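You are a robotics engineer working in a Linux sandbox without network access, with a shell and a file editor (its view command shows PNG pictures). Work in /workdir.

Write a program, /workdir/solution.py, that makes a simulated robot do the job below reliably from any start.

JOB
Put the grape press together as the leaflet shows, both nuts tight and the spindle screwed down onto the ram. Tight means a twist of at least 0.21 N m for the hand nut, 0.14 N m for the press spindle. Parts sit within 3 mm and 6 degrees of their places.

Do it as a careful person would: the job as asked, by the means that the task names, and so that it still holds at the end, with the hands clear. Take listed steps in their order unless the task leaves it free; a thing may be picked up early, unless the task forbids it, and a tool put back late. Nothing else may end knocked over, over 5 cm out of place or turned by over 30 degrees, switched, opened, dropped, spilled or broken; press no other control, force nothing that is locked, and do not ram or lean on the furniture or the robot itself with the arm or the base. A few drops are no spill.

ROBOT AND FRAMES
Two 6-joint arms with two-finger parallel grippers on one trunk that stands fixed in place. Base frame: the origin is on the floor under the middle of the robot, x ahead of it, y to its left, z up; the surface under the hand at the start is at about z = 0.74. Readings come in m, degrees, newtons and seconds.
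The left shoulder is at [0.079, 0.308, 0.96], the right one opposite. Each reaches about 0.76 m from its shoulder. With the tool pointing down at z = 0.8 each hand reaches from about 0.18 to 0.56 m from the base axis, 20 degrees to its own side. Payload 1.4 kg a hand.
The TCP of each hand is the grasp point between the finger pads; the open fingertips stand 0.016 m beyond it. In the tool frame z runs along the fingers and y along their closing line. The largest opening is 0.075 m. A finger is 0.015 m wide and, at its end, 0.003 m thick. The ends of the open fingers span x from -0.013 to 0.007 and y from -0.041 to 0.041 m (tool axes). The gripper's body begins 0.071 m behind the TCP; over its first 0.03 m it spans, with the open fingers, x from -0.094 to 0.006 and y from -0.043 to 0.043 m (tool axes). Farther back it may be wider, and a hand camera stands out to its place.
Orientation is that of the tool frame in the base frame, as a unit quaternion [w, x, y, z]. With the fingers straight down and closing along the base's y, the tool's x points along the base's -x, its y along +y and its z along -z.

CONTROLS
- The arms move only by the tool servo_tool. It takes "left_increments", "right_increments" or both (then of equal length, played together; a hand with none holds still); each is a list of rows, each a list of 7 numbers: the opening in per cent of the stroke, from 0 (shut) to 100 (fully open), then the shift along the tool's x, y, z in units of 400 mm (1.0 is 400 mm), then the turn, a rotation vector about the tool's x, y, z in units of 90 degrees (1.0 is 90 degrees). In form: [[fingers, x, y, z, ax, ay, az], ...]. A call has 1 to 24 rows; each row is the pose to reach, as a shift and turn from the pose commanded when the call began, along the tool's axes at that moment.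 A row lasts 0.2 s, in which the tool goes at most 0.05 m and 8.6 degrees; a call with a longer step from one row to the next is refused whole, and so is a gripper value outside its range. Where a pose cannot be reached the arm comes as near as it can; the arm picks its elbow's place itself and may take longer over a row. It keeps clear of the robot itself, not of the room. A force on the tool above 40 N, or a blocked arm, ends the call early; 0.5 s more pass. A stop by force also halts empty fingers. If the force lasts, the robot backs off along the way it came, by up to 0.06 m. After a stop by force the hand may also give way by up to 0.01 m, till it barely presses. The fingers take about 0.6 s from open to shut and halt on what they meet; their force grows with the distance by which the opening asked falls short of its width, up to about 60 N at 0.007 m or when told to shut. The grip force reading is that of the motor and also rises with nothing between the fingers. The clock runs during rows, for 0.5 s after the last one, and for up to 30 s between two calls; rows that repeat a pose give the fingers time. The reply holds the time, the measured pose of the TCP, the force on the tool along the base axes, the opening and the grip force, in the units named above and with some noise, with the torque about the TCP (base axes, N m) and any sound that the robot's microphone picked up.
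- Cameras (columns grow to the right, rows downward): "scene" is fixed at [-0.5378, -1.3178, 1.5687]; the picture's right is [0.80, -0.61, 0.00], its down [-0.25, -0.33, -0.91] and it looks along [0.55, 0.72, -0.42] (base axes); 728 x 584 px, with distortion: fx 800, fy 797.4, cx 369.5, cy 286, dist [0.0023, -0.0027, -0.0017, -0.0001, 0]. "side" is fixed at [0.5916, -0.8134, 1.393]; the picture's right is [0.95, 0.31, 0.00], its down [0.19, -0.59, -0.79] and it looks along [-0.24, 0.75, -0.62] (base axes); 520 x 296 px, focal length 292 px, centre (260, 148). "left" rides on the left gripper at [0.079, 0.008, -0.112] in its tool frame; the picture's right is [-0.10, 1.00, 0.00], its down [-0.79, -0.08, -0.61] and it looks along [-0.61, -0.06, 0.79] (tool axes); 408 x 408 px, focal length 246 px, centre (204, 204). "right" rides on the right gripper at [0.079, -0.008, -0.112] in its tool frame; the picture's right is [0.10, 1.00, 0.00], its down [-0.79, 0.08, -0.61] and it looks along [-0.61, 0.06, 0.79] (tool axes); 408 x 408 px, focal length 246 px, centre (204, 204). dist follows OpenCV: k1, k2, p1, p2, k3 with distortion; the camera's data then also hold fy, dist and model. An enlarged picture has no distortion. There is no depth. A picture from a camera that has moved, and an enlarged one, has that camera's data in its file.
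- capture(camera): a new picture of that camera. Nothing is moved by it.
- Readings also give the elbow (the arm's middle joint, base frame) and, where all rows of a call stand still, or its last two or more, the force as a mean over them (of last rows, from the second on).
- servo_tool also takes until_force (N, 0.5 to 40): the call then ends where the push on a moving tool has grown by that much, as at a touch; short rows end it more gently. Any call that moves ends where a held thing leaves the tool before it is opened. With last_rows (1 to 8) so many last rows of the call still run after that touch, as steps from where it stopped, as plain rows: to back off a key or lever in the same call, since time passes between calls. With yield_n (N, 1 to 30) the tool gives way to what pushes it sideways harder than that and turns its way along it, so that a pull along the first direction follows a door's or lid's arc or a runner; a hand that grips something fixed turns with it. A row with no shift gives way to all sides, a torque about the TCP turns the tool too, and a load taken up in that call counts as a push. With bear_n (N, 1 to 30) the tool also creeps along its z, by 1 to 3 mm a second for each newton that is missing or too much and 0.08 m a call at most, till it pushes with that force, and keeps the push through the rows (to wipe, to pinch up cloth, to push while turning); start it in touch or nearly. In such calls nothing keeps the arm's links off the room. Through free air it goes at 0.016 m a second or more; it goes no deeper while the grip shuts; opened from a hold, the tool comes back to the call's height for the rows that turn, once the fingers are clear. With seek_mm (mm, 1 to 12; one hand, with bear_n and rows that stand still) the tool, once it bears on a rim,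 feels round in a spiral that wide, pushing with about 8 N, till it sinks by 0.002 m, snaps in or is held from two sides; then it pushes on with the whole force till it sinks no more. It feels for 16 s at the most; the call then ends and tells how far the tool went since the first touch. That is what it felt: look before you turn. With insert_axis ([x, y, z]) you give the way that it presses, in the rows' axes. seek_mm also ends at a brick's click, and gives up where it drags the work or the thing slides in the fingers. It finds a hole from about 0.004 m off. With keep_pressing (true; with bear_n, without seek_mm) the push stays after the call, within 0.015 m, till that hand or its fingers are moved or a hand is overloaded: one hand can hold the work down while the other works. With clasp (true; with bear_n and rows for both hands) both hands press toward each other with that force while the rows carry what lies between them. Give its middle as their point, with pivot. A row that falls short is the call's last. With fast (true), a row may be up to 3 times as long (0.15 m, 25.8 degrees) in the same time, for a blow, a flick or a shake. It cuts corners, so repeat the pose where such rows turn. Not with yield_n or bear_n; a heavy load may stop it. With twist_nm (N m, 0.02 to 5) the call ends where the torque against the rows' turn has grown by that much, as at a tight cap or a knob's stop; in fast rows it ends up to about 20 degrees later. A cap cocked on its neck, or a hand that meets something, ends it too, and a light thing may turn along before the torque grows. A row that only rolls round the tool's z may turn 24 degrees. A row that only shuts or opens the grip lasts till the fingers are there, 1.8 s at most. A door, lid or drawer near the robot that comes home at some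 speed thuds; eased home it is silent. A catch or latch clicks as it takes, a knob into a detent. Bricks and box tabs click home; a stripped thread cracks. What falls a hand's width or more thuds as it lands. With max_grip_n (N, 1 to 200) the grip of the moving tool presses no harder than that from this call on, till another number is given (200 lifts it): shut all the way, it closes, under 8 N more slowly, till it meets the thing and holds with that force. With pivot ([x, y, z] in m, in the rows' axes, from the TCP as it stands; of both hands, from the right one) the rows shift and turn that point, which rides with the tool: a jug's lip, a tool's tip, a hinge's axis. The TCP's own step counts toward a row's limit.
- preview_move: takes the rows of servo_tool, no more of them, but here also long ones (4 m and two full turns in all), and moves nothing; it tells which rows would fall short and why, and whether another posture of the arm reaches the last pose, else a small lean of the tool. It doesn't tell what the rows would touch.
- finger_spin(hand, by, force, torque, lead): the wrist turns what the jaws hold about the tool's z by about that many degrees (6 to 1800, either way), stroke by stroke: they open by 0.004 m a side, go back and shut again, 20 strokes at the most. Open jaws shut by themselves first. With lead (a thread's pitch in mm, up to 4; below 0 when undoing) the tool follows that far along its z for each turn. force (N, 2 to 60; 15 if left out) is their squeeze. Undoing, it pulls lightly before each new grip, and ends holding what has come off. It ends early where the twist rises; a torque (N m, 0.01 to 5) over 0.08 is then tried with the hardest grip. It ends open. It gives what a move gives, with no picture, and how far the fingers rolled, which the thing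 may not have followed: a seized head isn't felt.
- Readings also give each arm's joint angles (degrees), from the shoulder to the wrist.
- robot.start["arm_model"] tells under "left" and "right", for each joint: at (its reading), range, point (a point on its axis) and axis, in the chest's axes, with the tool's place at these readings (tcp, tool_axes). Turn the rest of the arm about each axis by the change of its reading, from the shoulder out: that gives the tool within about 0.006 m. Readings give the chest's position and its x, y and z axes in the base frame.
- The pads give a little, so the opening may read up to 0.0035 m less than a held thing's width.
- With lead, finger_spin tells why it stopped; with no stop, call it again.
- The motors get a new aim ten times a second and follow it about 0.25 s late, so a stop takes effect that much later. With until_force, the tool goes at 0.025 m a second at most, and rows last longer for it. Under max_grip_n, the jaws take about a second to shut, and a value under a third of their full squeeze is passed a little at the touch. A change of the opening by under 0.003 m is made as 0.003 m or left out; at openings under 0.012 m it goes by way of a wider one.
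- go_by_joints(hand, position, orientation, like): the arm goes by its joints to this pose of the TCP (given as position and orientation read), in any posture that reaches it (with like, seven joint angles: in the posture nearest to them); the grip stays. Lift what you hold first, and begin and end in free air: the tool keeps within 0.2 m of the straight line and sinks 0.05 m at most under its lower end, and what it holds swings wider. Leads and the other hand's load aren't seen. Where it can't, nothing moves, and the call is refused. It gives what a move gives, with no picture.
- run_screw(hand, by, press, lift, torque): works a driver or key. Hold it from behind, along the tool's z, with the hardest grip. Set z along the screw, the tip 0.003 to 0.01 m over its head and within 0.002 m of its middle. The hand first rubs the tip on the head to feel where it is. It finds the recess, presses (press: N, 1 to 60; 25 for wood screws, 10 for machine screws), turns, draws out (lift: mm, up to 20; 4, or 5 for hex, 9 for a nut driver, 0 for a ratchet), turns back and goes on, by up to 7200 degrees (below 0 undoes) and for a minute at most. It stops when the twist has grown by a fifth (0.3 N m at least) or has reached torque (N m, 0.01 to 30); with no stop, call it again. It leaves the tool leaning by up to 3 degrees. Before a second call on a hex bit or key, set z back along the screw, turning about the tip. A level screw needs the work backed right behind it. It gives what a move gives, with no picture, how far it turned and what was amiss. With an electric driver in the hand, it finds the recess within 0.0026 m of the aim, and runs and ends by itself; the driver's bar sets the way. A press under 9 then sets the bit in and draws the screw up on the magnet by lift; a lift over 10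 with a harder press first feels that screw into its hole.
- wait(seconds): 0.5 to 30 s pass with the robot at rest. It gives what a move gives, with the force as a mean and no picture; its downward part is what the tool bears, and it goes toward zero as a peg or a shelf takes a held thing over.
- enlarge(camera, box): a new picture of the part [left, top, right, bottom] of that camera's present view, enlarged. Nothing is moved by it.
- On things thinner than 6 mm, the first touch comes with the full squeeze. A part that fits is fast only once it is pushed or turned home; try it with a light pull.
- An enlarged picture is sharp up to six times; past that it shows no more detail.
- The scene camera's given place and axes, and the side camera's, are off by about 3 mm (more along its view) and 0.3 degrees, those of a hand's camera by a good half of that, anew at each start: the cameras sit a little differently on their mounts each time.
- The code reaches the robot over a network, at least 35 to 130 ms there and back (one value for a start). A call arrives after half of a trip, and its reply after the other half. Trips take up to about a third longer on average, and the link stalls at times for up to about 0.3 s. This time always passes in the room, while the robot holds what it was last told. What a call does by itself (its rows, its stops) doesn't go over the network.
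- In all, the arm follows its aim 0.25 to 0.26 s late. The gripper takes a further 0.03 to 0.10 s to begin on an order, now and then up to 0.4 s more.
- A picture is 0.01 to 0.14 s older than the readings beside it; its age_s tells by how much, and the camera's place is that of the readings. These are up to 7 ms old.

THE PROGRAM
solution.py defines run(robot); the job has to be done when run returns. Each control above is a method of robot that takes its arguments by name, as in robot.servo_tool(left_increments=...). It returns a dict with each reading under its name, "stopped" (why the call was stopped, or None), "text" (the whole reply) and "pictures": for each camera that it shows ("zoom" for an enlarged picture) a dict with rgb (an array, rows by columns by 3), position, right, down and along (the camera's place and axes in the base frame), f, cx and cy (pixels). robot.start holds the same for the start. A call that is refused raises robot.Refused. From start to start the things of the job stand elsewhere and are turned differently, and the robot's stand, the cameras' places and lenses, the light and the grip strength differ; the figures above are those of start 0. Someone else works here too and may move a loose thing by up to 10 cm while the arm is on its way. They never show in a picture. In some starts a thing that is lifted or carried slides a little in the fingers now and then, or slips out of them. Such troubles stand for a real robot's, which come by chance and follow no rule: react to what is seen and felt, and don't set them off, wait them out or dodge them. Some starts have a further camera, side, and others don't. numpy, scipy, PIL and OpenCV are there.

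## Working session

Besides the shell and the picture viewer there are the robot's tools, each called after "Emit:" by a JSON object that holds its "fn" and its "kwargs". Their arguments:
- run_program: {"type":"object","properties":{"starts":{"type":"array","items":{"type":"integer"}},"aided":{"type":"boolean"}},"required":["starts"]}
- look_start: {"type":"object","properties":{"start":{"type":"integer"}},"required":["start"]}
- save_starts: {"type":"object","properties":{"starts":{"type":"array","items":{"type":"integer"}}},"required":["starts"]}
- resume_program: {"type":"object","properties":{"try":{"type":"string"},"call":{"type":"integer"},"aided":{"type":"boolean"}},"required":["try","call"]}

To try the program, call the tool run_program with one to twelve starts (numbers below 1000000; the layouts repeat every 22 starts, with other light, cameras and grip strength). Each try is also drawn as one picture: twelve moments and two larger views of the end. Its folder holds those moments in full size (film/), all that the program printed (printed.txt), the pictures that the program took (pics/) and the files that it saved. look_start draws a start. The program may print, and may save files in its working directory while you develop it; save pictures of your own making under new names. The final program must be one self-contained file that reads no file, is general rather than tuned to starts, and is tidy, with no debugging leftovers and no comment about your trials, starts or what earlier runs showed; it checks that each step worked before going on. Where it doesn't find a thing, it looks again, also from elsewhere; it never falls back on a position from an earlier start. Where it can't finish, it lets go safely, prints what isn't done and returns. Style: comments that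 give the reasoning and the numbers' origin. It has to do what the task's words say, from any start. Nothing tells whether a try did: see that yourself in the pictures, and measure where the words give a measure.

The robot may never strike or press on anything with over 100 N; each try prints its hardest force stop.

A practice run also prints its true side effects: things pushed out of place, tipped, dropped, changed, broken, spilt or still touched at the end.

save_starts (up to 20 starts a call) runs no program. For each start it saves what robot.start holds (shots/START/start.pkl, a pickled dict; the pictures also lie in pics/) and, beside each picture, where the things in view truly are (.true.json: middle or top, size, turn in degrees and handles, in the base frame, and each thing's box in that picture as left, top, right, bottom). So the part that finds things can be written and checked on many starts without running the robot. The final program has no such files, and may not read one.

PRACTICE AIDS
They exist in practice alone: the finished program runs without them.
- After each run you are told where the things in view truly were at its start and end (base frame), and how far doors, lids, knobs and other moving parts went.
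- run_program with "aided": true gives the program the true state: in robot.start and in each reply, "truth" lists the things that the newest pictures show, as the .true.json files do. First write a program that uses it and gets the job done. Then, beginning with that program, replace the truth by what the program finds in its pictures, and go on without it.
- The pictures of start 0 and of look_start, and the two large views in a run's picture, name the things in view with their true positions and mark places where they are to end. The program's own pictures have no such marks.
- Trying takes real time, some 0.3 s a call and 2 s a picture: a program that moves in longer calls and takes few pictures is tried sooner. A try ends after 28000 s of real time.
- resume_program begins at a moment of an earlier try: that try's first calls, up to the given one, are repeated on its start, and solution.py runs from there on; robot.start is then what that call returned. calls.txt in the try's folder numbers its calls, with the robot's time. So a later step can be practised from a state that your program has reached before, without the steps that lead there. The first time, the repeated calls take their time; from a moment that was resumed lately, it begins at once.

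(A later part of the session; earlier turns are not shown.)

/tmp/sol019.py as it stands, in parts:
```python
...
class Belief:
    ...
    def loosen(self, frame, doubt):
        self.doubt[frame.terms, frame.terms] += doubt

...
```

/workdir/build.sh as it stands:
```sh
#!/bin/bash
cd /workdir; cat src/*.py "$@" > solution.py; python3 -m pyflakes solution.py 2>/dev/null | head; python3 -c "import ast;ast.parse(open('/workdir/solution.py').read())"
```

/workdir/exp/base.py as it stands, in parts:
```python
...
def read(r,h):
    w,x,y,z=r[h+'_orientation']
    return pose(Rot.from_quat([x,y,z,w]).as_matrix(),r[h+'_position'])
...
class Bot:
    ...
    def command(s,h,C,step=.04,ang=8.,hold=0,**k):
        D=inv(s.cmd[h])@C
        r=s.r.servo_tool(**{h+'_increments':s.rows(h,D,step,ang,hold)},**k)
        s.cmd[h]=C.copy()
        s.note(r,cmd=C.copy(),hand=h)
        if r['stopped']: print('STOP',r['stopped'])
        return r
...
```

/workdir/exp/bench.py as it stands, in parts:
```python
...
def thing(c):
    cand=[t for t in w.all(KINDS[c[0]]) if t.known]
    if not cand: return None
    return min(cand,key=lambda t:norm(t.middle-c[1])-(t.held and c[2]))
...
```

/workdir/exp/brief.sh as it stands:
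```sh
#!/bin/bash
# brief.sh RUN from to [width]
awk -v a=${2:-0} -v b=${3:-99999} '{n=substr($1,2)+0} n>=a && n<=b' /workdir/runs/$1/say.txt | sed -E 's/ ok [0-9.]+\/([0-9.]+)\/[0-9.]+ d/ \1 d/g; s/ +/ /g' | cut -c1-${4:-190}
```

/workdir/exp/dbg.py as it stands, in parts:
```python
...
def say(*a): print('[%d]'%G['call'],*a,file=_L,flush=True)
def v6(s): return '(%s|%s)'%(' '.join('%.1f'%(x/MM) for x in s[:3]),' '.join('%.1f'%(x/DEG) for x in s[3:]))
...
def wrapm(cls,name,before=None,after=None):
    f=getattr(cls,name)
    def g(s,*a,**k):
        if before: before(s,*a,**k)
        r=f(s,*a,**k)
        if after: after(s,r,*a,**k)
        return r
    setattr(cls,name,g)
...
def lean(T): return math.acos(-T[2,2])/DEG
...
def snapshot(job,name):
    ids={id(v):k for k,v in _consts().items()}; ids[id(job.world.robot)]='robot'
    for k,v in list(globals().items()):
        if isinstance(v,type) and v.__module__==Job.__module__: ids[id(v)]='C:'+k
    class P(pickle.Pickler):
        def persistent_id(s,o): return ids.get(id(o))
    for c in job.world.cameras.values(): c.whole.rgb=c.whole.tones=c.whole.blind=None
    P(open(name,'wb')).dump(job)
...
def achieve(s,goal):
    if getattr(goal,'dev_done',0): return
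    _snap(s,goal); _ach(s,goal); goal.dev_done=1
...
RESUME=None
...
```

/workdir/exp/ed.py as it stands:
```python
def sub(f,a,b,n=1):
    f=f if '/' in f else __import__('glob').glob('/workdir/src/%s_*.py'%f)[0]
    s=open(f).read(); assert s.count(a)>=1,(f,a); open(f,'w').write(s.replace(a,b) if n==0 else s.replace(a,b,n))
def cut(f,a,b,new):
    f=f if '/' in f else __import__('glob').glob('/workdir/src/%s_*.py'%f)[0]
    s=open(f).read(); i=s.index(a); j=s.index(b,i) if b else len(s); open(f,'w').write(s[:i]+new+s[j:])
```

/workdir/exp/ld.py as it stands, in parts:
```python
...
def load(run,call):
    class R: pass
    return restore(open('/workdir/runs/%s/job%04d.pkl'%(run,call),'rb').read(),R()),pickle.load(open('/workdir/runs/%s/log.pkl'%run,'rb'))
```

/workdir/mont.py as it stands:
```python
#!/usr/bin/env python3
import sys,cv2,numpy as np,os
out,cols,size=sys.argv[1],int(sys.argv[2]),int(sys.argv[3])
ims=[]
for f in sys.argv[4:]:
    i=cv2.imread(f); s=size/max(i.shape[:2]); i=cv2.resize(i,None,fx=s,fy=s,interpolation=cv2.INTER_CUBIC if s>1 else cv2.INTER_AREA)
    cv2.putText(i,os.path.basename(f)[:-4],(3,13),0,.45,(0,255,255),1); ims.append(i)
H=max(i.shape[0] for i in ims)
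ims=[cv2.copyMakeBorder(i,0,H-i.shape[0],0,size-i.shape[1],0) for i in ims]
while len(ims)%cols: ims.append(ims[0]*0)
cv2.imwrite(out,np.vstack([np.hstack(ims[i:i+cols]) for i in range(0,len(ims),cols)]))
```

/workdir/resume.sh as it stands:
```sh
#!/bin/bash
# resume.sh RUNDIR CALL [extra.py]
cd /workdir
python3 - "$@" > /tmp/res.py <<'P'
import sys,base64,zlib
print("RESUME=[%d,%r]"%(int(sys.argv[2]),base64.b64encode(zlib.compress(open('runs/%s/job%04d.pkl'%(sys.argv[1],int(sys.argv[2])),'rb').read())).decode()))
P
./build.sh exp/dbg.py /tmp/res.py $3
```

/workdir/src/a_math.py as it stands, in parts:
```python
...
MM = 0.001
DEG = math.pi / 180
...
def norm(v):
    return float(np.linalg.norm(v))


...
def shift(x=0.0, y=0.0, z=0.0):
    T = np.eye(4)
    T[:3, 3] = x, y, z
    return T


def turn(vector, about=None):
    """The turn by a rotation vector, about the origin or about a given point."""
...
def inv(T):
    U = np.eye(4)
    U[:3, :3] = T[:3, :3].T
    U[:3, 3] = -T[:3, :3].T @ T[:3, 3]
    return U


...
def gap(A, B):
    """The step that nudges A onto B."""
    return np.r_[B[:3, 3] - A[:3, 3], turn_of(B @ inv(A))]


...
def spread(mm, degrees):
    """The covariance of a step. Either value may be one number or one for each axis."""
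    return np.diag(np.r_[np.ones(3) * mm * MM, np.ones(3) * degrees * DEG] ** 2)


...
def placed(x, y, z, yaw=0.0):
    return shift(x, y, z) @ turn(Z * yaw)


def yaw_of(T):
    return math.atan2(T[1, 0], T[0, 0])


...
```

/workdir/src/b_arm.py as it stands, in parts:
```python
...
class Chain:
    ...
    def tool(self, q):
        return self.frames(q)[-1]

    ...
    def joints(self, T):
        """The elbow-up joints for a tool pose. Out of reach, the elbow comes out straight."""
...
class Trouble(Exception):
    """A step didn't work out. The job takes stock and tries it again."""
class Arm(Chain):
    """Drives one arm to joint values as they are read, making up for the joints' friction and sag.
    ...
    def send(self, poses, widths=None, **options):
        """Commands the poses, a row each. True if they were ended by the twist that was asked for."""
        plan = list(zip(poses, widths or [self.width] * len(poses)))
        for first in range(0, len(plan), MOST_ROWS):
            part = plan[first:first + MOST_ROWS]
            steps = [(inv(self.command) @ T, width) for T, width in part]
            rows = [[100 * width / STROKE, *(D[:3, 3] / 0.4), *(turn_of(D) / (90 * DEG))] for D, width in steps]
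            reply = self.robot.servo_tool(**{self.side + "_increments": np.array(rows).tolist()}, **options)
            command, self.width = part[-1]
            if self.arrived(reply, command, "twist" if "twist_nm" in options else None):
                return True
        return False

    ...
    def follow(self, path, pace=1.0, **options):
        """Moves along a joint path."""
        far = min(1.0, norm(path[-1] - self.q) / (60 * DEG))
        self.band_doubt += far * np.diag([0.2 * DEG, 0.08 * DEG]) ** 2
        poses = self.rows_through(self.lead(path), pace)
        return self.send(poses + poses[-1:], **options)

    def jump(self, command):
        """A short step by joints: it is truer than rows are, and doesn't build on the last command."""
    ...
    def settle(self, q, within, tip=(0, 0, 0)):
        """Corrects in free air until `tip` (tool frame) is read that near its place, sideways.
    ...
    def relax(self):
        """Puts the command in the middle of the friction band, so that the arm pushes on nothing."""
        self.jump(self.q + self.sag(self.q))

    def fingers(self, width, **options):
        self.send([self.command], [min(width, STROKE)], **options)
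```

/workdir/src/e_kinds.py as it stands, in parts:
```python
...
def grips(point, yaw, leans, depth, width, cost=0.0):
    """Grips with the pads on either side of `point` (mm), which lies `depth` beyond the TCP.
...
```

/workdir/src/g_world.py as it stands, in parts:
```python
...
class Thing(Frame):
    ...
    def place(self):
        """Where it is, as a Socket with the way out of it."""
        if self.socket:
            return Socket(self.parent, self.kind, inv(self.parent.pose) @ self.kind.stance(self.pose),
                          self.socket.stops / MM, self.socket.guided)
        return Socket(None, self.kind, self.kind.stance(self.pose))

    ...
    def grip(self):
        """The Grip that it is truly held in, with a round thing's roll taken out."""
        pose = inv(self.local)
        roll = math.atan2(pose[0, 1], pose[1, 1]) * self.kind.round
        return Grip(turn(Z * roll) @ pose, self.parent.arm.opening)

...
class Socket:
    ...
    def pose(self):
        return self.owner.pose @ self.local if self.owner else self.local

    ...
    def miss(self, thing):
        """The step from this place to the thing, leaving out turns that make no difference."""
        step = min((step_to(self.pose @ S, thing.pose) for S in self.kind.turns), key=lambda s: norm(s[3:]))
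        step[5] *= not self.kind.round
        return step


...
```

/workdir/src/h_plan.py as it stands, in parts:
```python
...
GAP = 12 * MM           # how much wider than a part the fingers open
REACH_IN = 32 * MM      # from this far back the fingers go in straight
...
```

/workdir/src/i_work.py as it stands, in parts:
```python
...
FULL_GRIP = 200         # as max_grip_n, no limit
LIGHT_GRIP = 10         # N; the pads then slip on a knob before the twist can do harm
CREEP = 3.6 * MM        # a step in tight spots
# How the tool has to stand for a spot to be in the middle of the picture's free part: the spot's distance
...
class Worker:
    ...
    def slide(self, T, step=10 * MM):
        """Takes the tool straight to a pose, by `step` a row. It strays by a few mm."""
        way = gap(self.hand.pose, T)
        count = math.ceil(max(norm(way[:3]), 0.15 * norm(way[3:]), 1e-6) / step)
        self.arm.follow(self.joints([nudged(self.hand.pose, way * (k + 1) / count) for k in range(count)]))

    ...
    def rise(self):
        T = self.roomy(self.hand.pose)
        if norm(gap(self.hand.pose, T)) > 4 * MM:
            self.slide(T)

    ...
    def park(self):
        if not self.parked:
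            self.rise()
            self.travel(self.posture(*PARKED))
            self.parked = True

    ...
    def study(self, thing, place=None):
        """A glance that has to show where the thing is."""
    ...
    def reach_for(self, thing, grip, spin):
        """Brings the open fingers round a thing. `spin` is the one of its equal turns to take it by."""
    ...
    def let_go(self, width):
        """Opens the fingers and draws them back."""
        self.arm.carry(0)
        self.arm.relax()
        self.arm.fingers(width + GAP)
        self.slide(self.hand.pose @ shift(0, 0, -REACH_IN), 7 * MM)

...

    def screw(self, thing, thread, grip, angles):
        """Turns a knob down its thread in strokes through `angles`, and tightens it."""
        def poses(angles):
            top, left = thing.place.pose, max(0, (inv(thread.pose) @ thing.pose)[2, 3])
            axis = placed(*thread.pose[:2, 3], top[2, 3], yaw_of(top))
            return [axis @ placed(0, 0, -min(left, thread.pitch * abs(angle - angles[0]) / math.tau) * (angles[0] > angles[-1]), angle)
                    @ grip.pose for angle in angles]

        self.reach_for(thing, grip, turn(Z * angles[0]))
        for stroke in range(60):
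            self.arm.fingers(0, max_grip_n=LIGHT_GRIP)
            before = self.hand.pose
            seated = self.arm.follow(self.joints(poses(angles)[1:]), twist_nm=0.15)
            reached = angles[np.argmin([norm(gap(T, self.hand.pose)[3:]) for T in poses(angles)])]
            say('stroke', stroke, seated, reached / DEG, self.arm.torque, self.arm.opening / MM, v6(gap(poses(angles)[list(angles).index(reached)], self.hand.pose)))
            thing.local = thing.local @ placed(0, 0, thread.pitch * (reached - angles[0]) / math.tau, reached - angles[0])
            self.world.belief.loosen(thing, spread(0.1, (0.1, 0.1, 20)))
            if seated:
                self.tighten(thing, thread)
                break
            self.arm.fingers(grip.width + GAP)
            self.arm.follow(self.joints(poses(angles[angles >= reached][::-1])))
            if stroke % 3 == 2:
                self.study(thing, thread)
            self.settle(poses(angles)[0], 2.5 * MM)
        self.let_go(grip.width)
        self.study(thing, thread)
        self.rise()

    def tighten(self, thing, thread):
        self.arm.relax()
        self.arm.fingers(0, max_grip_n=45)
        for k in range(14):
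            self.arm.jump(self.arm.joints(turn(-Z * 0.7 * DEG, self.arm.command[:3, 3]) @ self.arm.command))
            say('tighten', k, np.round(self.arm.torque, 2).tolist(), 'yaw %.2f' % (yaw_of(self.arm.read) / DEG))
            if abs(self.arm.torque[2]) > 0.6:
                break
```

```bash
cd /workdir && python3 - <<'P'
exec(open('exp/ed.py').read())
sub('b','"twist" if "twist_nm" in options else None','"torque grew" if "twist_nm" in options else None')
P
cat > exp/x_screw.py <<'P'
def _screw(self, thing, thread, grip, angles):
    say('SCREW',self.arm.side,'lean %.0f'%lean(grip.pose),angles[[0,-1]]/DEG)
    def poses(angles):
        top, left = thing.place.pose, max(0, (inv(thread.pose) @ thing.pose)[2, 3])
        axis = placed(*thread.pose[:2, 3], top[2, 3], yaw_of(top))
        return [axis @ placed(0, 0, -min(left, thread.pitch * abs(angle - angles[0]) / math.tau) * (angles[0] > angles[-1]), angle)
                @ grip.pose for angle in angles]
    self.reach_for(thing, grip, turn(Z * angles[0]))
    hard=0
    for stroke in range(22):
        self.arm.fingers(0, max_grip_n=LIGHT_GRIP)
        t0=self.arm.torque.copy()
        seated = self.arm.follow(self.joints(poses(angles)[1:]), twist_nm=0.35)
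        reached = angles[np.argmin([norm(gap(T, self.hand.pose)[3:]) for T in poses(angles)])]
        say('stroke', stroke, seated, reached / DEG, (t0*100).round(), (self.arm.torque*100).round(), G['last'][self.arm.side+'_grasp_force'], v6(gap(poses(angles)[list(angles).index(reached)], self.hand.pose)))
        hard+= seated or self.arm.torque[2]>0.17
        if not hard: thing.local = thing.local @ placed(0, 0, thread.pitch * (reached - angles[0]) / math.tau, reached - angles[0])
        self.world.belief.loosen(thing, spread(0.1, (0.1, 0.1, 20)))
        self.arm.fingers(grip.width + GAP)
        if hard>=2: break
        self.arm.follow(self.joints(poses(angles[angles >= reached][::-1])))
        if stroke % 3 == 2 or hard:
            self.study(thing, thread)
        self.settle(poses(angles)[0], 2.5 * MM)
    mid=len(angles)//2
    k=list(angles).index(reached)
    self.arm.follow(self.joints(poses(angles[mid:k+1][::-1] if k>=mid else angles[k:mid+1])))
    self.study(thing, thread)
    self.settle(poses(angles[mid:])[0], 1.0 * MM)
    snapshot(G['job'],'job%04d.pkl'%G['call'])
    say('SNAP')
    self.arm.fingers(0, max_grip_n=FULL_GRIP)
    say('shut',(self.arm.torque*100).round(),G['last'][self.arm.side+'_grasp_force'])
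    y0=yaw_of(self.arm.read)
    for k in range(24):
        self.arm.jump(self.arm.joints(turn(-Z * 0.7 * DEG, self.arm.command[:3, 3]) @ self.arm.command))
        say('tighten', k, (self.arm.torque*100).round(), 'yaw %.2f' % ((yaw_of(self.arm.read)-y0) / DEG))
        if abs(self.arm.torque[2]) > 1.05: break
    self.arm.relax()
    self.let_go(grip.width)
    self.study(thing, thread)
    self.rise()
    raise SystemExit
Worker.screw=_screw
P
./resume.sh 021_start0 567 exp/x_screw.py
```

```text
(no output)
```

Emit:
{"fn": "resume_program", "kwargs": {"try": "021_start0", "call": 567, "aided": true}}

```text
start 0: the program ran to its end; ended at 1200 s after 189 calls; force stops 0; side effects: none; picture: runs/022_start0/film.png
truly, at the start (base frame, m): press pan middle [0.465, 0.045, 0.825], turned -95.0 degrees; strainer dish middle [0.306, 0.262, 0.748], turned 113.0 degrees; basket half middle [0.606, 0.268, 0.782], turned 91.0 degrees; basket half middle [0.525, 0.382, 0.782], turned -82.0 degrees; brass staple middle [0.595, -0.315, 0.759], turned 69.0 degrees; spacer tube middle [0.31, 0.405, 0.812], turned -91.0 degrees; brass staple middle [0.5, -0.406, 0.759], turned -59.0 degrees; spacer tube middle [0.38, 0.404, 0.812], turned -91.0 degrees; press ram middle [0.425, -0.258, 0.79], turned -30.0 degrees; crossbar middle [0.26, -0.173, 0.751], turned 88.0 degrees; hand nut middle [0.432, -0.363, 0.749], turned -130.0 degrees; hand nut middle [0.32, -0.278, 0.749], turned -118.0 degrees; press spindle middle [0.426, -0.438, 0.757], turned 75.0 degrees; spacer holder middle [0.345, 0.405, 0.765], turned -91.0 degrees; press parts holder middle [0.545, -0.22, 0.76], turned -90.0 degrees
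truly, at the end (base frame, m): press pan middle [0.465, 0.045, 0.825], turned -95.0 degrees; strainer dish middle [0.482, 0.045, 0.761], turned -76.0 degrees; basket half middle [0.483, 0.076, 0.795], turned 86.0 degrees; basket half middle [0.477, 0.011, 0.795], turned -94.0 degrees; brass staple middle [0.403, 0.05, 0.828], turned 82.0 degrees; spacer tube middle [0.487, 0.143, 0.809], turned -125.0 degrees; brass staple middle [0.555, 0.036, 0.828], turned -97.0 degrees; spacer tube middle [0.471, -0.056, 0.809], turned -124.0 degrees; press ram middle [0.482, 0.042, 0.806], turned -6.0 degrees; crossbar middle [0.479, 0.045, 0.877], turned 85.0 degrees; hand nut middle [0.432, -0.363, 0.749], turned -130.0 degrees; hand nut middle [0.487, 0.143, 0.897], turned -116.0 degrees; press spindle middle [0.426, -0.438, 0.757], turned 75.0 degrees; press leaflet middle [0.732, -0.046, 0.873], turned -101.0 degrees; spacer holder middle [0.345, 0.405, 0.765], turned -91.0 degrees; press parts holder middle [0.545, -0.22, 0.76], turned -90.0 degrees
~~~~~~~~~~~~~~~~~^^^^^^^^^^^^^^^^^^^^^^^^^^^
  File "solution.py", line 2565, in _screw
    raise SystemExit
SystemExit

calls 756 real 355 cpu 11 sim 1199
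```

```bash
cd /workdir && exp/brief.sh 022_start0 616 2000 150 | grep -v settle | head -70
```

```text
[618] study nut 0.95 d0.1, z:nut 0.88 d0.2 tilt0
[621] stroke 0 False -105.0 [ 2. -6. 6.] [ 6. -4. 6.] 12.8 (0.6 1.9 -2.8|0.5 0.1 0.3)
[626] stroke 1 False -105.0 [-1. 0. 0.] [ 1. 10. 3.] 10.0 (0.0 -1.3 1.1|-0.4 -0.1 0.6)
[631] stroke 2 False -105.0 [-4. -1. -1.] [-2. -6. 3.] 12.5 (-0.2 -2.1 0.4|-0.3 0.1 0.3)
[636] study pan 1.00 d0.5, nut 0.94 d0.2, z:pan no 0.00/0.00/0.00 d0.0, z:nut 0.90 d0.0 miss(0.1 0.5 6.4|-0.0 -0.0 0.0) err[-0.4 -0.7 -0.7] t0
[638] stroke 3 False -105.0 [-1. -1. 0.] [-1. -7. 5.] 6.2 (-0.2 -1.2 0.5|-0.4 -0.1 0.3)
[643] stroke 4 False -105.0 [1. 0. 2.] [ 1. -4. 6.] 11.8 (0.2 -0.5 0.0|-0.1 -0.1 0.3)
[648] stroke 5 False -105.0 [ 1. -2. -3.] [0. 0. 8.] 12.8 (0.1 -0.6 0.7|-0.5 -0.3 0.8)
[653] study pan 0.99 d0.1, nut 0.94 d0.1, z:pan 1.00 d0.1, z:nut 0.85 d0.1 miss(-0.4 -0.3 4.7|0.1 -0.0 0.0) err[-0.4 -0.8 -0.4] t0
[655] stroke 6 False -105.0 [-8. -2. 6.] [ 1. -8. 4.] 12.6 (0.6 -0.7 -0.2|-0.2 0.2 0.3)
[660] stroke 7 False -105.0 [-13. -20. 1.] [ 0. -15. 5.] 12.8 (-0.0 -1.0 0.5|-0.2 -0.2 0.0)
[665] stroke 8 False -105.0 [-3. 2. 7.] [ -5. -10. 4.] 13.2 (-0.1 -0.6 -0.3|0.1 -0.1 0.4)
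[670] study pan 0.99 d0.1, nut 0.94 d0.1, z:pan 1.00 d0.1, z:nut 0.84 d0.0 miss(0.4 0.0 3.0|-0.1 0.0 0.0) err[-0.5 -0.7 -0.1] t0
[672] stroke 9 False -105.0 [ -8. -15. -2.] [3. 0. 3.] 12.3 (-0.2 -0.5 -1.3|0.1 -0.0 0.2)
[677] stroke 10 False -105.0 [-19. -12. -2.] [-10. -19. 5.] 13.9 (-0.1 -0.7 -0.3|-0.3 -0.1 0.2)
[682] stroke 11 False -105.0 [2. 6. 1.] [0. 1. 4.] 12.6 (0.2 0.1 -0.6|0.3 -0.0 0.2)
[687] study pan 1.00 d0.0, nut 0.94 d0.1, z:pan 1.00 d0.0, z:nut 0.88 d0.1 miss(-0.3 0.2 1.3|0.0 -0.1 0.0) err[-0.6 -0.8 0.2] t0
[689] stroke 12 False -105.0 [-5. -4. 1.] [-2. -3. 5.] 12.5 (0.1 -1.3 -0.5|0.0 -0.3 0.3)
[694] stroke 13 False -105.0 [-15. -27. -2.] [ 2. 1. 16.] 9.0 (0.3 -0.5 -0.0|-0.1 0.3 0.8)
[699] stroke 14 False -105.0 [-7. 3. 2.] [ 1. -1. 16.] 10.7 (0.3 1.0 -0.3|-0.3 -0.0 1.4)
[704] study pan 1.00 d0.0, nut 0.95 d0.6, z:pan 1.00 d0.1, z:nut 0.90 d0.2 miss(0.5 -0.1 -0.0|-0.1 0.2 -0.0) err[-0.8 1.1 -1.1] t0
[706] stroke 15 False -105.0 [-14. -16. 3.] [ 3. 12. 20.] 9.9 (0.3 1.1 -0.4|0.2 0.2 1.5)
[711] study pan 1.00 d0.0, nut 0.98 d0.2, z:pan 1.00 d0.1, z:nut 0.87 d0.1 miss(0.6 -0.1 0.1|-0.1 0.3 -0.0) err[-0.9 1.2 -1. ] t0
[713] stroke 16 False -105.0 [-12. -11. 7.] [ 3. -6. 17.] 10.4 (0.4 0.8 0.6|0.2 0.2 1.5)
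[718] study pan 1.00 d0.0, nut 0.97 d0.1, z:pan 1.00 d0.0, z:nut 0.85 d0.0 miss(0.7 0.1 0.1|-0.1 0.3 0.0) err[-0.9 1.2 -1. ] t0
[720] stroke 17 False -105.0 [12. 18. 1.] [ 4. 1. 20.] 11.0 (0.2 0.4 -0.1|0.0 0.1 1.6)
[724] study pan 0.88 d1.9, nut 0.96 d0.6, z:pan 1.00 d0.1, z:nut 0.80 d0.2 miss(0.4 -0.2 0.4|-0.1 0.4 0.0) err[-0.5 1.1 -0.7] t0
[725] SNAP
[726] shut [6. 1. 7.] 60.0
[727] tighten 0 [-14. 14. 15.] yaw -0.12
[728] tighten 1 [-10. 1. 15.] yaw -0.26
[729] tighten 2 [-11. 8. 15.] yaw -0.24
[730] tighten 3 [-14. 5. 27.] yaw -0.35
[731] tighten 4 [-1. 3. 36.] yaw -0.50
[732] tighten 5 [ 5. 19. 47.] yaw -0.69
[733] tighten 6 [ 30. -45. 56.] yaw -1.41
[734] tighten 7 [-1. 31. 60.] yaw -1.89
[735] tighten 8 [ 2. 29. 57.] yaw -2.34
[736] tighten 9 [-14. 30. 51.] yaw -3.16
[737] tighten 10 [-21. 28. 50.] yaw -3.54
[738] tighten 11 [-16. 30. 53.] yaw -4.15
[739] tighten 12 [ 3. -35. 60.] yaw -4.65
[740] tighten 13 [11. 19. 65.] yaw -5.27
[741] tighten 14 [-22. 47. 55.] yaw -5.99
[742] tighten 15 [-20. 41. 56.] yaw -6.62
[743] tighten 16 [-12. 33. 60.] yaw -7.09
[744] tighten 17 [ 0. 34. 70.] yaw -7.73
[745] tighten 18 [ 2. -16. 72.] yaw -8.68
[746] tighten 19 [-4. 48. 61.] yaw -9.12
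[747] tighten 20 [-3. 40. 65.] yaw -9.93
[748] tighten 21 [-10. 47. 58.] yaw -10.30
[749] tighten 22 [-6. 40. 67.] yaw -10.84
[750] tighten 23 [-4. 37. 68.] yaw -11.73
[756] study pan 0.92 d1.9, nut 0.89 d0.1, z:pan 0.99 d0.1, z:nut 0.83 d0.1 miss(0.3 -0.2 0.4|-0.1 0.4 0.0) err[-0.5 1. -0.7] t0
[756] Traceback (most recent call last):
```

```bash
cd /workdir && python3 - <<'P'
import pickle,numpy as np,sys
s,EV=pickle.load(open('runs/022_start0/events.pkl','rb'))
for e in EV:
    if e['name']=='study' and e['call']>610:
        for t in e['truth']:
            if t['name']=='hand nut' and t['centre'][2]>.85: print(e['call'],{k:v for k,v in t.items() if k not in('box','name','size')})
L=pickle.load(open('runs/022_start0/log.pkl','rb'))
for i,(n,k,r) in enumerate(L):
    c=567+i+1
    if 726<=c<=738: print(c,r['left_ft_force'],r['left_ft_torque'],r['left_opening'],r['left_position'])
P
```

```text
611 {'centre': [0.487, 0.143, 0.904], 'yaw': -76.0, 'tilt': 0, 'foot_top_z': [0.895, 0.913]}
616 {'centre': [0.487, 0.143, 0.904], 'yaw': -76.0, 'tilt': 0, 'foot_top_z': [0.895, 0.913]}
634 {'centre': [0.487, 0.143, 0.903], 'yaw': 150.0, 'tilt': 0, 'foot_top_z': [0.894, 0.912]}
651 {'centre': [0.487, 0.143, 0.901], 'yaw': 16.0, 'tilt': 0, 'foot_top_z': [0.892, 0.91]}
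668 {'centre': [0.487, 0.143, 0.899], 'yaw': -119.0, 'tilt': 0, 'foot_top_z': [0.89, 0.908]}
685 {'centre': [0.487, 0.143, 0.897], 'yaw': 106.0, 'tilt': 0, 'foot_top_z': [0.888, 0.906]}
702 {'centre': [0.487, 0.143, 0.897], 'yaw': -100.0, 'tilt': 0, 'foot_top_z': [0.888, 0.906]}
709 {'centre': [0.487, 0.143, 0.897], 'yaw': -103.0, 'tilt': 0, 'foot_top_z': [0.888, 0.906]}
716 {'centre': [0.487, 0.143, 0.897], 'yaw': -104.0, 'tilt': 0, 'foot_top_z': [0.888, 0.906]}
722 {'centre': [0.487, 0.143, 0.897], 'yaw': -105.0, 'tilt': 0, 'foot_top_z': [0.888, 0.906]}
754 {'centre': [0.487, 0.143, 0.897], 'yaw': -116.0, 'tilt': 0, 'foot_top_z': [0.888, 0.906]}
726 [-1.4, 0.7, -0.4] [0.06, 0.01, 0.07] 0.0302 [0.4842, 0.1402, 0.9101]
727 [-0.8, 2.0, 0.1] [-0.14, 0.14, 0.15] 0.0302 [0.4842, 0.14, 0.91]
728 [-1.0, 1.1, 0.5] [-0.1, 0.01, 0.15] 0.0302 [0.4841, 0.1398, 0.9102]
729 [-1.1, 0.3, -0.3] [-0.11, 0.08, 0.15] 0.0302 [0.4841, 0.1398, 0.9101]
730 [-1.5, 0.0, 0.3] [-0.14, 0.05, 0.27] 0.0302 [0.4841, 0.1398, 0.9101]
731 [-1.3, 1.3, -1.2] [-0.01, 0.03, 0.36] 0.0302 [0.4841, 0.1398, 0.9101]
732 [-0.6, 1.0, 0.9] [0.05, 0.19, 0.47] 0.0302 [0.4844, 0.1405, 0.91]
733 [-3.6, 0.6, 1.3] [0.3, -0.45, 0.56] 0.0302 [0.4842, 0.14, 0.9099]
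734 [-1.6, -0.1, 0.1] [-0.01, 0.31, 0.6] 0.0302 [0.4843, 0.1403, 0.91]
735 [0.0, 0.1, -0.2] [0.02, 0.29, 0.57] 0.0302 [0.4847, 0.1409, 0.91]
736 [-0.7, 0.7, 0.4] [-0.14, 0.3, 0.51] 0.0302 [0.4845, 0.1402, 0.9102]
737 [-1.1, 1.2, 0.0] [-0.21, 0.28, 0.5] 0.0302 [0.4844, 0.14, 0.9103]
738 [-0.9, 1.9, -0.3] [-0.16, 0.3, 0.53] 0.0302 [0.4845, 0.1402, 0.9102]
```

```bash
cd /workdir && python3 - <<'P'
exec(open('exp/ed.py').read())
sub('i','''LIGHT_GRIP = 10         # N; the pads then slip on a knob before the twist can do harm
''','''WRIST_FRICTION = 0.08   # N m; the most that the twist reads while a knob turns freely
''')
cut('i','    def screw(self',None,'''    def screw(self, thing, thread, grip, angles):
        """Turns a knob down its thread in strokes through `angles`, until it is tight."""
        def poses(angles):
            top, left = thing.place.pose, max(0, thread.miss(thing)[2])
            sunk = np.clip(thread.pitch * (angles[0] - angles) / math.tau, 0, left)
            axis = placed(*thread.pose[:2, 3], top[2, 3], yaw_of(top))
            return [axis @ placed(0, 0, -down, angle) @ grip.pose for down, angle in zip(sunk, angles)]

        def stiff(path):
            # The pads' friction is about 1, so they slip at half as much again as the twist that is asked for.
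            self.clutch(thing, grip, max(6, 1.5 * thread.torque / thing.kind.grips[0].width))
            return self.arm.follow(self.joints(path[1:]), twist_nm=0.3) or self.arm.torque[2] > 1.5 * WRIST_FRICTION

        def tight(path):
            # A hard grip doesn't creep, so at rest the reading tells the twist, to within the wrist's friction.
            self.clutch(thing, grip, 45)
            for T in path[1:]:
                self.arm.follow(self.joints([T]))
                if self.arm.torque[2] > 1.6 * thread.torque + WRIST_FRICTION:
                    return True
            return False

        self.reach_for(thing, grip, turn(Z * angles[0]))
        turns = max(0, thread.miss(thing)[2]) / thread.pitch
        down = False
        for stroke in range(int(1.5 * turns * math.tau / (angles[0] - angles[-1])) + 6):
            run = angles[0] - np.arange(0, 40, 4) * DEG if down else angles
            path = poses(run)
            thread.tight, down = (tight(path), False) if down else (False, stiff(path))
            reached = np.argmin([norm(gap(T, self.hand.pose)[3:]) for T in path])
            thing.local = thing.local @ placed(0, 0, gap(path[0], path[reached])[2], run[reached] - run[0])
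            self.world.belief.loosen(thing, spread((0.1, 0.1, 0.3 * thread.pitch / MM), (0.1, 0.1, 20)))
            if thread.tight:
                break
            self.arm.relax()
            self.arm.fingers(grip.width + GAP)
            self.arm.follow(self.joints(poses(run[reached::-1])))
            if stroke % 3 == 2:
                self.study(thing, thread)
                down |= thread.miss(thing)[2] < 0.2 * MM
            self.settle(poses(angles)[0], (1.2 if down else 2.5) * MM)
        else:
            raise Trouble(f"the {thing.kind.name} doesn't get tight")
        self.let_go(grip.width)
        self.study(thing, thread)
        self.rise()

    def clutch(self, thing, grip, force):
        self.arm.fingers(0, max_grip_n=force)
        if abs(self.arm.opening - thing.kind.grips[0].width) > 4 * MM:
            raise Trouble(f"the fingers didn't shut on the {thing.kind.name} as they should")
''')
sub('i','self.clutch(thing, grip, max','self.clutch(thing, max')
sub('i','self.clutch(thing, grip, 45','self.clutch(thing, 45')
sub('i','def clutch(self, thing, grip, force)','def clutch(self, thing, force)')
open('exp/dbg.py','a').write('''
_follow=Arm.follow
def _fol(s,path,*a,**k):
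    r=_follow(s,path,*a,**k)
    if G.get('clutched'): say('   twist',G['clutched'],r,(s.torque*100).round(),v6(gap(s.tool(path[-1]),s.read)))
    return r
Arm.follow=_fol
wrapm(Arm,'fingers',lambda s,w,**k:G.update(clutched=0))
wrapm(Worker,'clutch',None,lambda s,r,t,f:G.update(clutched=round(f)))
''')
P
cat > exp/x_sp.py <<'P'
def _go(job):
    w=[w for w in job.workers.values() if not w.parked][0]
    w.slide(w.hand.pose @ shift(0, 0, -REACH_IN), 7 * MM); w.rise()
    job.achieve(job.steps[-1][0])
    for w in job.workers.values(): w.park()
RESUME.append(_go)
P
./resume.sh 022_start0 725 exp/x_sp.py; grep -n "def spindle_shape" -A32 src/c_shapes.py; grep -nE "^[A-Z_, ]+ = " src/c_shapes.py | tail -22
```

```text
285:def spindle_shape():
286-    s = Shape(2, finest=1500)
287-    s.knob(6, 24.6, 7, -0.2, 68.5, 81.2)
288-    s.ring(BLACK, 0, 0, 0, 20, 66.5, SPINDLE_LENGTH - 0.5)
289-    s.cylinder(BLACK, 0, 0, 9.2, 61, 66.5, ends=(DOWN,))
290-    s.cylinder(STEEL, 0, 0, 5.5, 5, 61, ends=())
291-    s.arc(0 * Z, 3, (1, -1), DOWN)
292-    s.ring(STEEL, 0, 0, 0, 3, 0, 5)
293-    return s.done()
294-
295-
296-def stand_shape(half_x, half_y, top):
297-    """A white block on a thin black foot."""
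298-    s = Shape(4)
299-    s.box(PALE, (-half_x, -half_y, 3.7), (half_x, half_y, top))
300-    return s
301-
302-
303-def tube_stand_shape():
304-    s = stand_shape(30, 70, PEG_FOOT)
305-    for y in (-PEG_Y, PEG_Y):
306-        s.ring(PALE, 0, y, 0, 5, PEG_FOOT, PEG_TOP)
307-    return s.done()
308-
309-
310-def holder_shape():
311-    s = stand_shape(105, 27.5, HOLDER_TOP)
312-    for x, leg in itertools.product(STAPLE_HOLES, (-EYE_X, EYE_X)):
313-        s.hole(x + leg, 0, HOLDER_TOP, 4.1)
314-    s.hole(SPINDLE_HOLE, 0, HOLDER_TOP, 7.1)
315-    return s.done()
316-
317-
6:RED, WARM, BLACK, PALE, STEEL = range(5)    # paint; wood and brass; knobs; white plastic; bare metal
7:TELLING = np.array([1, 1, 1, 0.25, 0.15])   # how much each colour says: the table is pale too, and steel mirrors
8:OUT, IN, UP, DOWN = (1, 0), (-1, 0), (0, 1), (0, -1)    # face normals of round things: radial, axial
9:ENDLESS = 9000.0
10:FINEST = 4000
101:        E, S = np.vstack(self.samples), np.array(self.solids, float)
173:FLOOR, ROD_X, ROD_TOP = 12, 100, 170
174:DISH_FLOOR, SIEVE_STEP, SIEVE_HOLE = 4, 10, 1.6
175:EYE_X, EYE_Y, EYE_TOP = 10, 77, 78
176:LEG, RAM_HEIGHT, TUBE_LENGTH, BAR_HEIGHT, NUT_HEIGHT, SPINDLE_LENGTH = 22, 100, 113, 22, 18, 82
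177:PEG_Y, PEG_FOOT, PEG_TOP, HOLDER_TOP = 35, 16, 51, 40
178:STAPLE_HOLES, SPINDLE_HOLE = (-70, -5), 68
```

Emit:
{"fn": "resume_program", "kwargs": {"try": "022_start0", "call": 725, "aided": true}}

```text
start 0: the program ran to its end; ended at 1502 s after 416 calls; force stops 0; side effects: bp spindle is still touched; picture: runs/023_start0/film.png
truly, at the start (base frame, m): press pan middle [0.465, 0.045, 0.825], turned -95.0 degrees; strainer dish middle [0.306, 0.262, 0.748], turned 113.0 degrees; basket half middle [0.606, 0.268, 0.782], turned 91.0 degrees; basket half middle [0.525, 0.382, 0.782], turned -82.0 degrees; brass staple middle [0.595, -0.315, 0.759], turned 69.0 degrees; spacer tube middle [0.31, 0.405, 0.812], turned -91.0 degrees; brass staple middle [0.5, -0.406, 0.759], turned -59.0 degrees; spacer tube middle [0.38, 0.404, 0.812], turned -91.0 degrees; press ram middle [0.425, -0.258, 0.79], turned -30.0 degrees; crossbar middle [0.26, -0.173, 0.751], turned 88.0 degrees; hand nut middle [0.432, -0.363, 0.749], turned -130.0 degrees; hand nut middle [0.32, -0.278, 0.749], turned -118.0 degrees; press spindle middle [0.426, -0.438, 0.757], turned 75.0 degrees; spacer holder middle [0.345, 0.405, 0.765], turned -91.0 degrees; press parts holder middle [0.545, -0.22, 0.76], turned -90.0 degrees
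truly, at the end (base frame, m): press pan middle [0.465, 0.045, 0.825], turned -95.0 degrees; strainer dish middle [0.482, 0.045, 0.761], turned -76.0 degrees; basket half middle [0.483, 0.076, 0.795], turned 86.0 degrees; basket half middle [0.477, 0.011, 0.795], turned -94.0 degrees; brass staple middle [0.403, 0.05, 0.828], turned 82.0 degrees; spacer tube middle [0.487, 0.143, 0.809], turned -125.0 degrees; brass staple middle [0.555, 0.036, 0.828], turned -97.0 degrees; spacer tube middle [0.471, -0.056, 0.809], turned -124.0 degrees; press ram middle [0.482, 0.042, 0.806], turned -6.0 degrees; crossbar middle [0.479, 0.045, 0.877], turned 85.0 degrees; hand nut middle [0.432, -0.363, 0.749], turned -130.0 degrees; hand nut middle [0.487, 0.143, 0.897], turned -104.0 degrees; press spindle middle [0.485, 0.05, 0.954], turned -165.0 degrees; press leaflet middle [0.732, -0.046, 0.873], turned -101.0 degrees; spacer holder middle [0.345, 0.405, 0.765], turned -91.0 degrees; press parts holder middle [0.545, -0.22, 0.76], turned -90.0 degrees
T840 the spindle doesn't go down into its place
T935 the spindle doesn't go down into its place
T1042 the spindle doesn't go down into its place
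T1139 the spindle doesn't go down into its place
T1141 giving up
  ~~~~^^^^^^^^
  File "solution.py", line 2355, in achieve
    raise Trouble("giving up")
<run_path>.Trouble: giving up

calls 1141 real 293 cpu 25 sim 1502
```

```bash
cd /workdir && exp/brief.sh 023_start0 725 842 200 | head -64
```

```text
[726] GOAL spindle
[726] SURVEY missing []
[727] travel 1 (0.4 -0.1 3.1|0.9 -0.2 -0.3)
[727] PICK right spindle at [ 438.1 -428.2 757.4] cost 0.8 t=1180
[729] travel 2 (-3.5 1.9 -1.6|0.1 0.2 -0.1)
[731] study spin 0.86 d3.1, z:spin 0.64 d0.8 tilt73
[732] settle (-0.4 -1.2 0.6|0.2 0.6 -0.0) 0 (-0.4 -1.2 0.6|0.2 0.6 -0.0)
[734] study spin 0.85 d0.9, z:spin 0.68 d0.5 tilt73
[734] settle (0.5 0.4 0.8|0.3 0.5 0.0) 0 (0.5 0.4 0.8|0.3 0.5 0.0)
[735] settle (0.2 0.5 0.3|-0.0 0.2 0.2) 0 (0.2 0.5 0.3|-0.0 0.2 0.2)
[739] study spin 0.92 d1.3, z:spin 0.90 d0.4 tilt73
[739] held (0.1 0.1 1.7|-0.0 -1.2 0.1) open 49.1 tilt 6
[739] PUT right spindle crossbar [479.2 55.7 870.7] t=1192
[741] travel 2 (-1.5 0.4 7.2|0.5 -0.3 -0.1)
[743] study spin 0.90 d0.4, z:spin 0.92 d0.3 miss(-2.4 3.3 48.4|0.2 -0.2 0.0) err[-2.3 1.8 -2.9] t2
[744] settle (0.9 -1.0 1.7|0.0 -0.4 -0.2) 0 (0.9 -1.0 1.7|0.0 -0.4 -0.2)
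[746] study cros 1.00 d1.7, spin 0.90 d0.1, z:cros 0.99 d0.3, z:spin 0.89 d0.1 miss(0.0 3.6 27.5|-0.1 0.2 0.0) err[-2.3 2. -1.7] t1
[748] settle (2.2 -2.9 0.5|0.2 -0.1 -0.3) 2 (-0.8 1.4 -2.1|-0.2 0.1 -0.1)
[751] creep [0. 0. 8.] 3 lag -0.2 (0.4 0.2 -0.2|-0.1 0.2 0.1)
[753] study cros 1.00 d0.8, spin 0.92 d0.3, z:cros 1.00 d0.6, z:spin 0.93 d0.2 miss(-0.3 -1.8 20.2|-0.0 0.2 0.0) err[-2.7 2.7 -2.1] t1
[754] settle (-1.2 1.3 -0.2|0.2 -0.1 0.2) 1 (-0.2 0.2 1.1|-0.1 -0.1 -0.0)
[758] creep [ 0.1 0.1 21. ] 4 lag 14.6 (1.7 -0.1 14.6|0.6 -0.7 -0.1)
[758] lower False (1.7 -0.1 13.6|0.6 -0.7 -0.1)
[760] settle (1.6 0.2 0.9|-0.2 0.2 -0.1) 0 (1.6 0.2 0.9|-0.2 0.2 -0.1)
[762] study cros 1.00 d0.4, spin 0.91 d0.1, z:cros 0.99 d0.1, z:spin 0.93 d0.1 miss(-0.9 -0.3 27.4|-0.2 -0.3 0.0) err[-2.1 2.6 -1.9] t2
[765] creep [0. 0. 8.] 3 lag 2.2 (1.2 1.3 2.2|0.2 -0.2 -0.1)
[767] study cros 1.00 d0.3, spin 0.91 d0.0, z:cros 0.99 d0.3, z:spin 0.91 d0.1 miss(1.8 -0.5 22.5|-0.1 -0.3 0.0) err[-2.5 2.3 -1.8] t2
[770] settle (-1.3 -0.6 -2.5|-0.2 0.3 0.1) 3 (-0.1 -0.5 -0.3|-0.0 0.1 -0.2)
[772] study cros 1.00 d0.1, spin 0.91 d0.1, z:cros 1.00 d0.1, z:spin 0.92 d0.2 miss(0.6 -0.0 21.0|-0.1 -0.2 0.0) err[-3. 3.4 -2.2] t2
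[776] creep [ 0.1 0.1 21. ] 4 lag 14.5 (1.6 1.3 14.5|1.0 -1.1 -0.1)
[776] lower False (1.6 1.3 13.5|1.0 -1.1 -0.1)
[778] settle (0.7 2.4 1.6|-0.1 0.1 0.3) 0 (0.7 2.4 1.6|-0.1 0.1 0.3)
[780] study cros 0.98 d1.2, spin 0.92 d0.0, z:cros 1.00 d0.5, z:spin 0.92 d0.0 miss(-1.1 -0.1 26.9|0.0 -0.2 0.0) err[-4.1 2.6 -2.4] t1
[783] creep [0. 0. 8.] 3 lag 0.4 (0.1 0.1 0.4|-0.0 -0.1 0.0)
[785] study cros 1.00 d0.3, spin 0.91 d0.0, z:cros 1.00 d0.1, z:spin 0.91 d0.1 miss(1.6 -1.0 21.0|-0.2 -0.2 0.0) err[-4.1 3. -2.2] t1
[789] creep [ 0.1 0. 21. ] 4 lag 14.4 (1.8 1.2 14.4|0.9 -1.2 -0.2)
[789] lower False (1.8 1.2 13.4|0.9 -1.2 -0.2)
[791] settle (1.9 1.2 2.3|0.1 -0.1 -0.0) 0 (1.9 1.2 2.3|0.1 -0.1 -0.0)
[793] study cros 0.99 d1.2, spin 0.91 d0.0, z:cros 1.00 d0.5, z:spin 0.92 d0.1 miss(-2.7 -1.7 26.1|-0.1 0.0 0.0) err[-3.3 3.8 -2.2] t1
[795] settle (-0.1 3.0 1.9|0.1 0.1 0.5) 2 (-0.6 1.0 0.5|-0.0 0.1 0.2)
[798] creep [0. 0. 8.] 3 lag 0.9 (0.1 0.8 0.9|-0.2 0.1 0.0)
[800] study cros 1.00 d0.7, spin 0.90 d0.0, z:cros 1.00 d0.2, z:spin 0.92 d0.1 miss(0.4 0.6 21.7|-0.1 -0.2 0.0) err[-3.6 4. -2.5] t1
[805] settle (-0.8 -0.7 -1.7|-0.1 0.3 0.1) 5 (0.2 -0.2 1.0|0.1 -0.2 -0.0)
[809] creep [ 0.1 0. 21. ] 4 lag 14.5 (1.7 0.5 14.5|0.7 -1.0 -0.2)
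[809] lower False (1.7 0.5 13.5|0.7 -1.0 -0.2)
[811] settle (0.1 -0.7 -1.5|-0.2 0.4 -0.1) 0 (0.1 -0.7 -1.5|-0.2 0.4 -0.1)
[813] study cros 1.00 d0.7, spin 0.90 d0.0, z:cros 0.99 d0.1, z:spin 0.92 d0.0 miss(1.9 1.2 29.7|-0.2 -0.4 0.0) err[-4.3 3.3 -2.6] t2
[816] creep [0. 0. 8.] 3 lag -0.5 (0.5 -0.7 -0.5|-0.1 0.1 0.0)
[818] study cros 0.99 d1.1, spin 0.92 d0.1, z:cros 0.99 d0.3, z:spin 0.95 d0.1 miss(0.8 1.6 20.5|-0.0 0.1 0.0) err[-4.5 4. -2.7] t1
[822] creep [ 0.1 0. 21. ] 4 lag 14.5 (1.4 1.4 14.5|0.8 -1.1 -0.0)
[822] lower False (1.4 1.4 13.5|0.8 -1.1 -0.0)
[824] settle (1.6 -0.7 -2.2|-0.3 0.4 -0.0) 0 (1.6 -0.7 -2.2|-0.3 0.4 -0.0)
[826] study cros 0.99 d0.4, spin 0.91 d0.0, z:cros 0.99 d0.2, z:spin 0.92 d0.0 miss(-0.6 0.8 31.4|-0.1 -0.7 0.0) err[-4.4 4. -2.9] t2
[829] creep [0. 0. 8.] 3 lag -0.7 (0.6 0.1 -0.7|-0.4 -0.1 -0.3)
[831] study cros 1.00 d0.7, spin 0.90 d0.1, z:cros 1.00 d0.3, z:spin 0.93 d0.0 miss(0.8 -2.7 21.3|-0.3 -0.3 0.0) err[-4.9 3.5 -2.9] t1
[832] settle (-1.8 0.3 -1.3|0.0 0.5 0.4) 1 (0.1 -0.2 0.2|0.0 0.1 -0.1)
[834] study cros 1.00 d0.1, spin 0.91 d0.0, z:cros 1.00 d0.0, z:spin 0.93 d0.0 miss(-0.2 -1.1 20.2|-0.1 -0.1 0.0) err[-4.4 4.2 -2.1] t1
[838] creep [ 0.1 0. 21. ] 4 lag 14.2 (1.2 1.7 14.2|0.9 -1.1 0.1)
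[838] lower False (1.2 1.7 13.2|0.9 -1.1 0.1)
[840] TROUBLE the spindle doesn't go down into its place
[842] SURVEY missing []
[842] PUT right spindle crossbar [480. 56.2 870.6] t=1273
```

```bash
cd /workdir && python3 mont.py mine/m.png 2 700 runs/023_start0/ov0745.jpg runs/023_start0/ov0746.jpg runs/023_start0/ov0833.jpg runs/023_start0/ov0834.jpg
```

```text
(no output)
```

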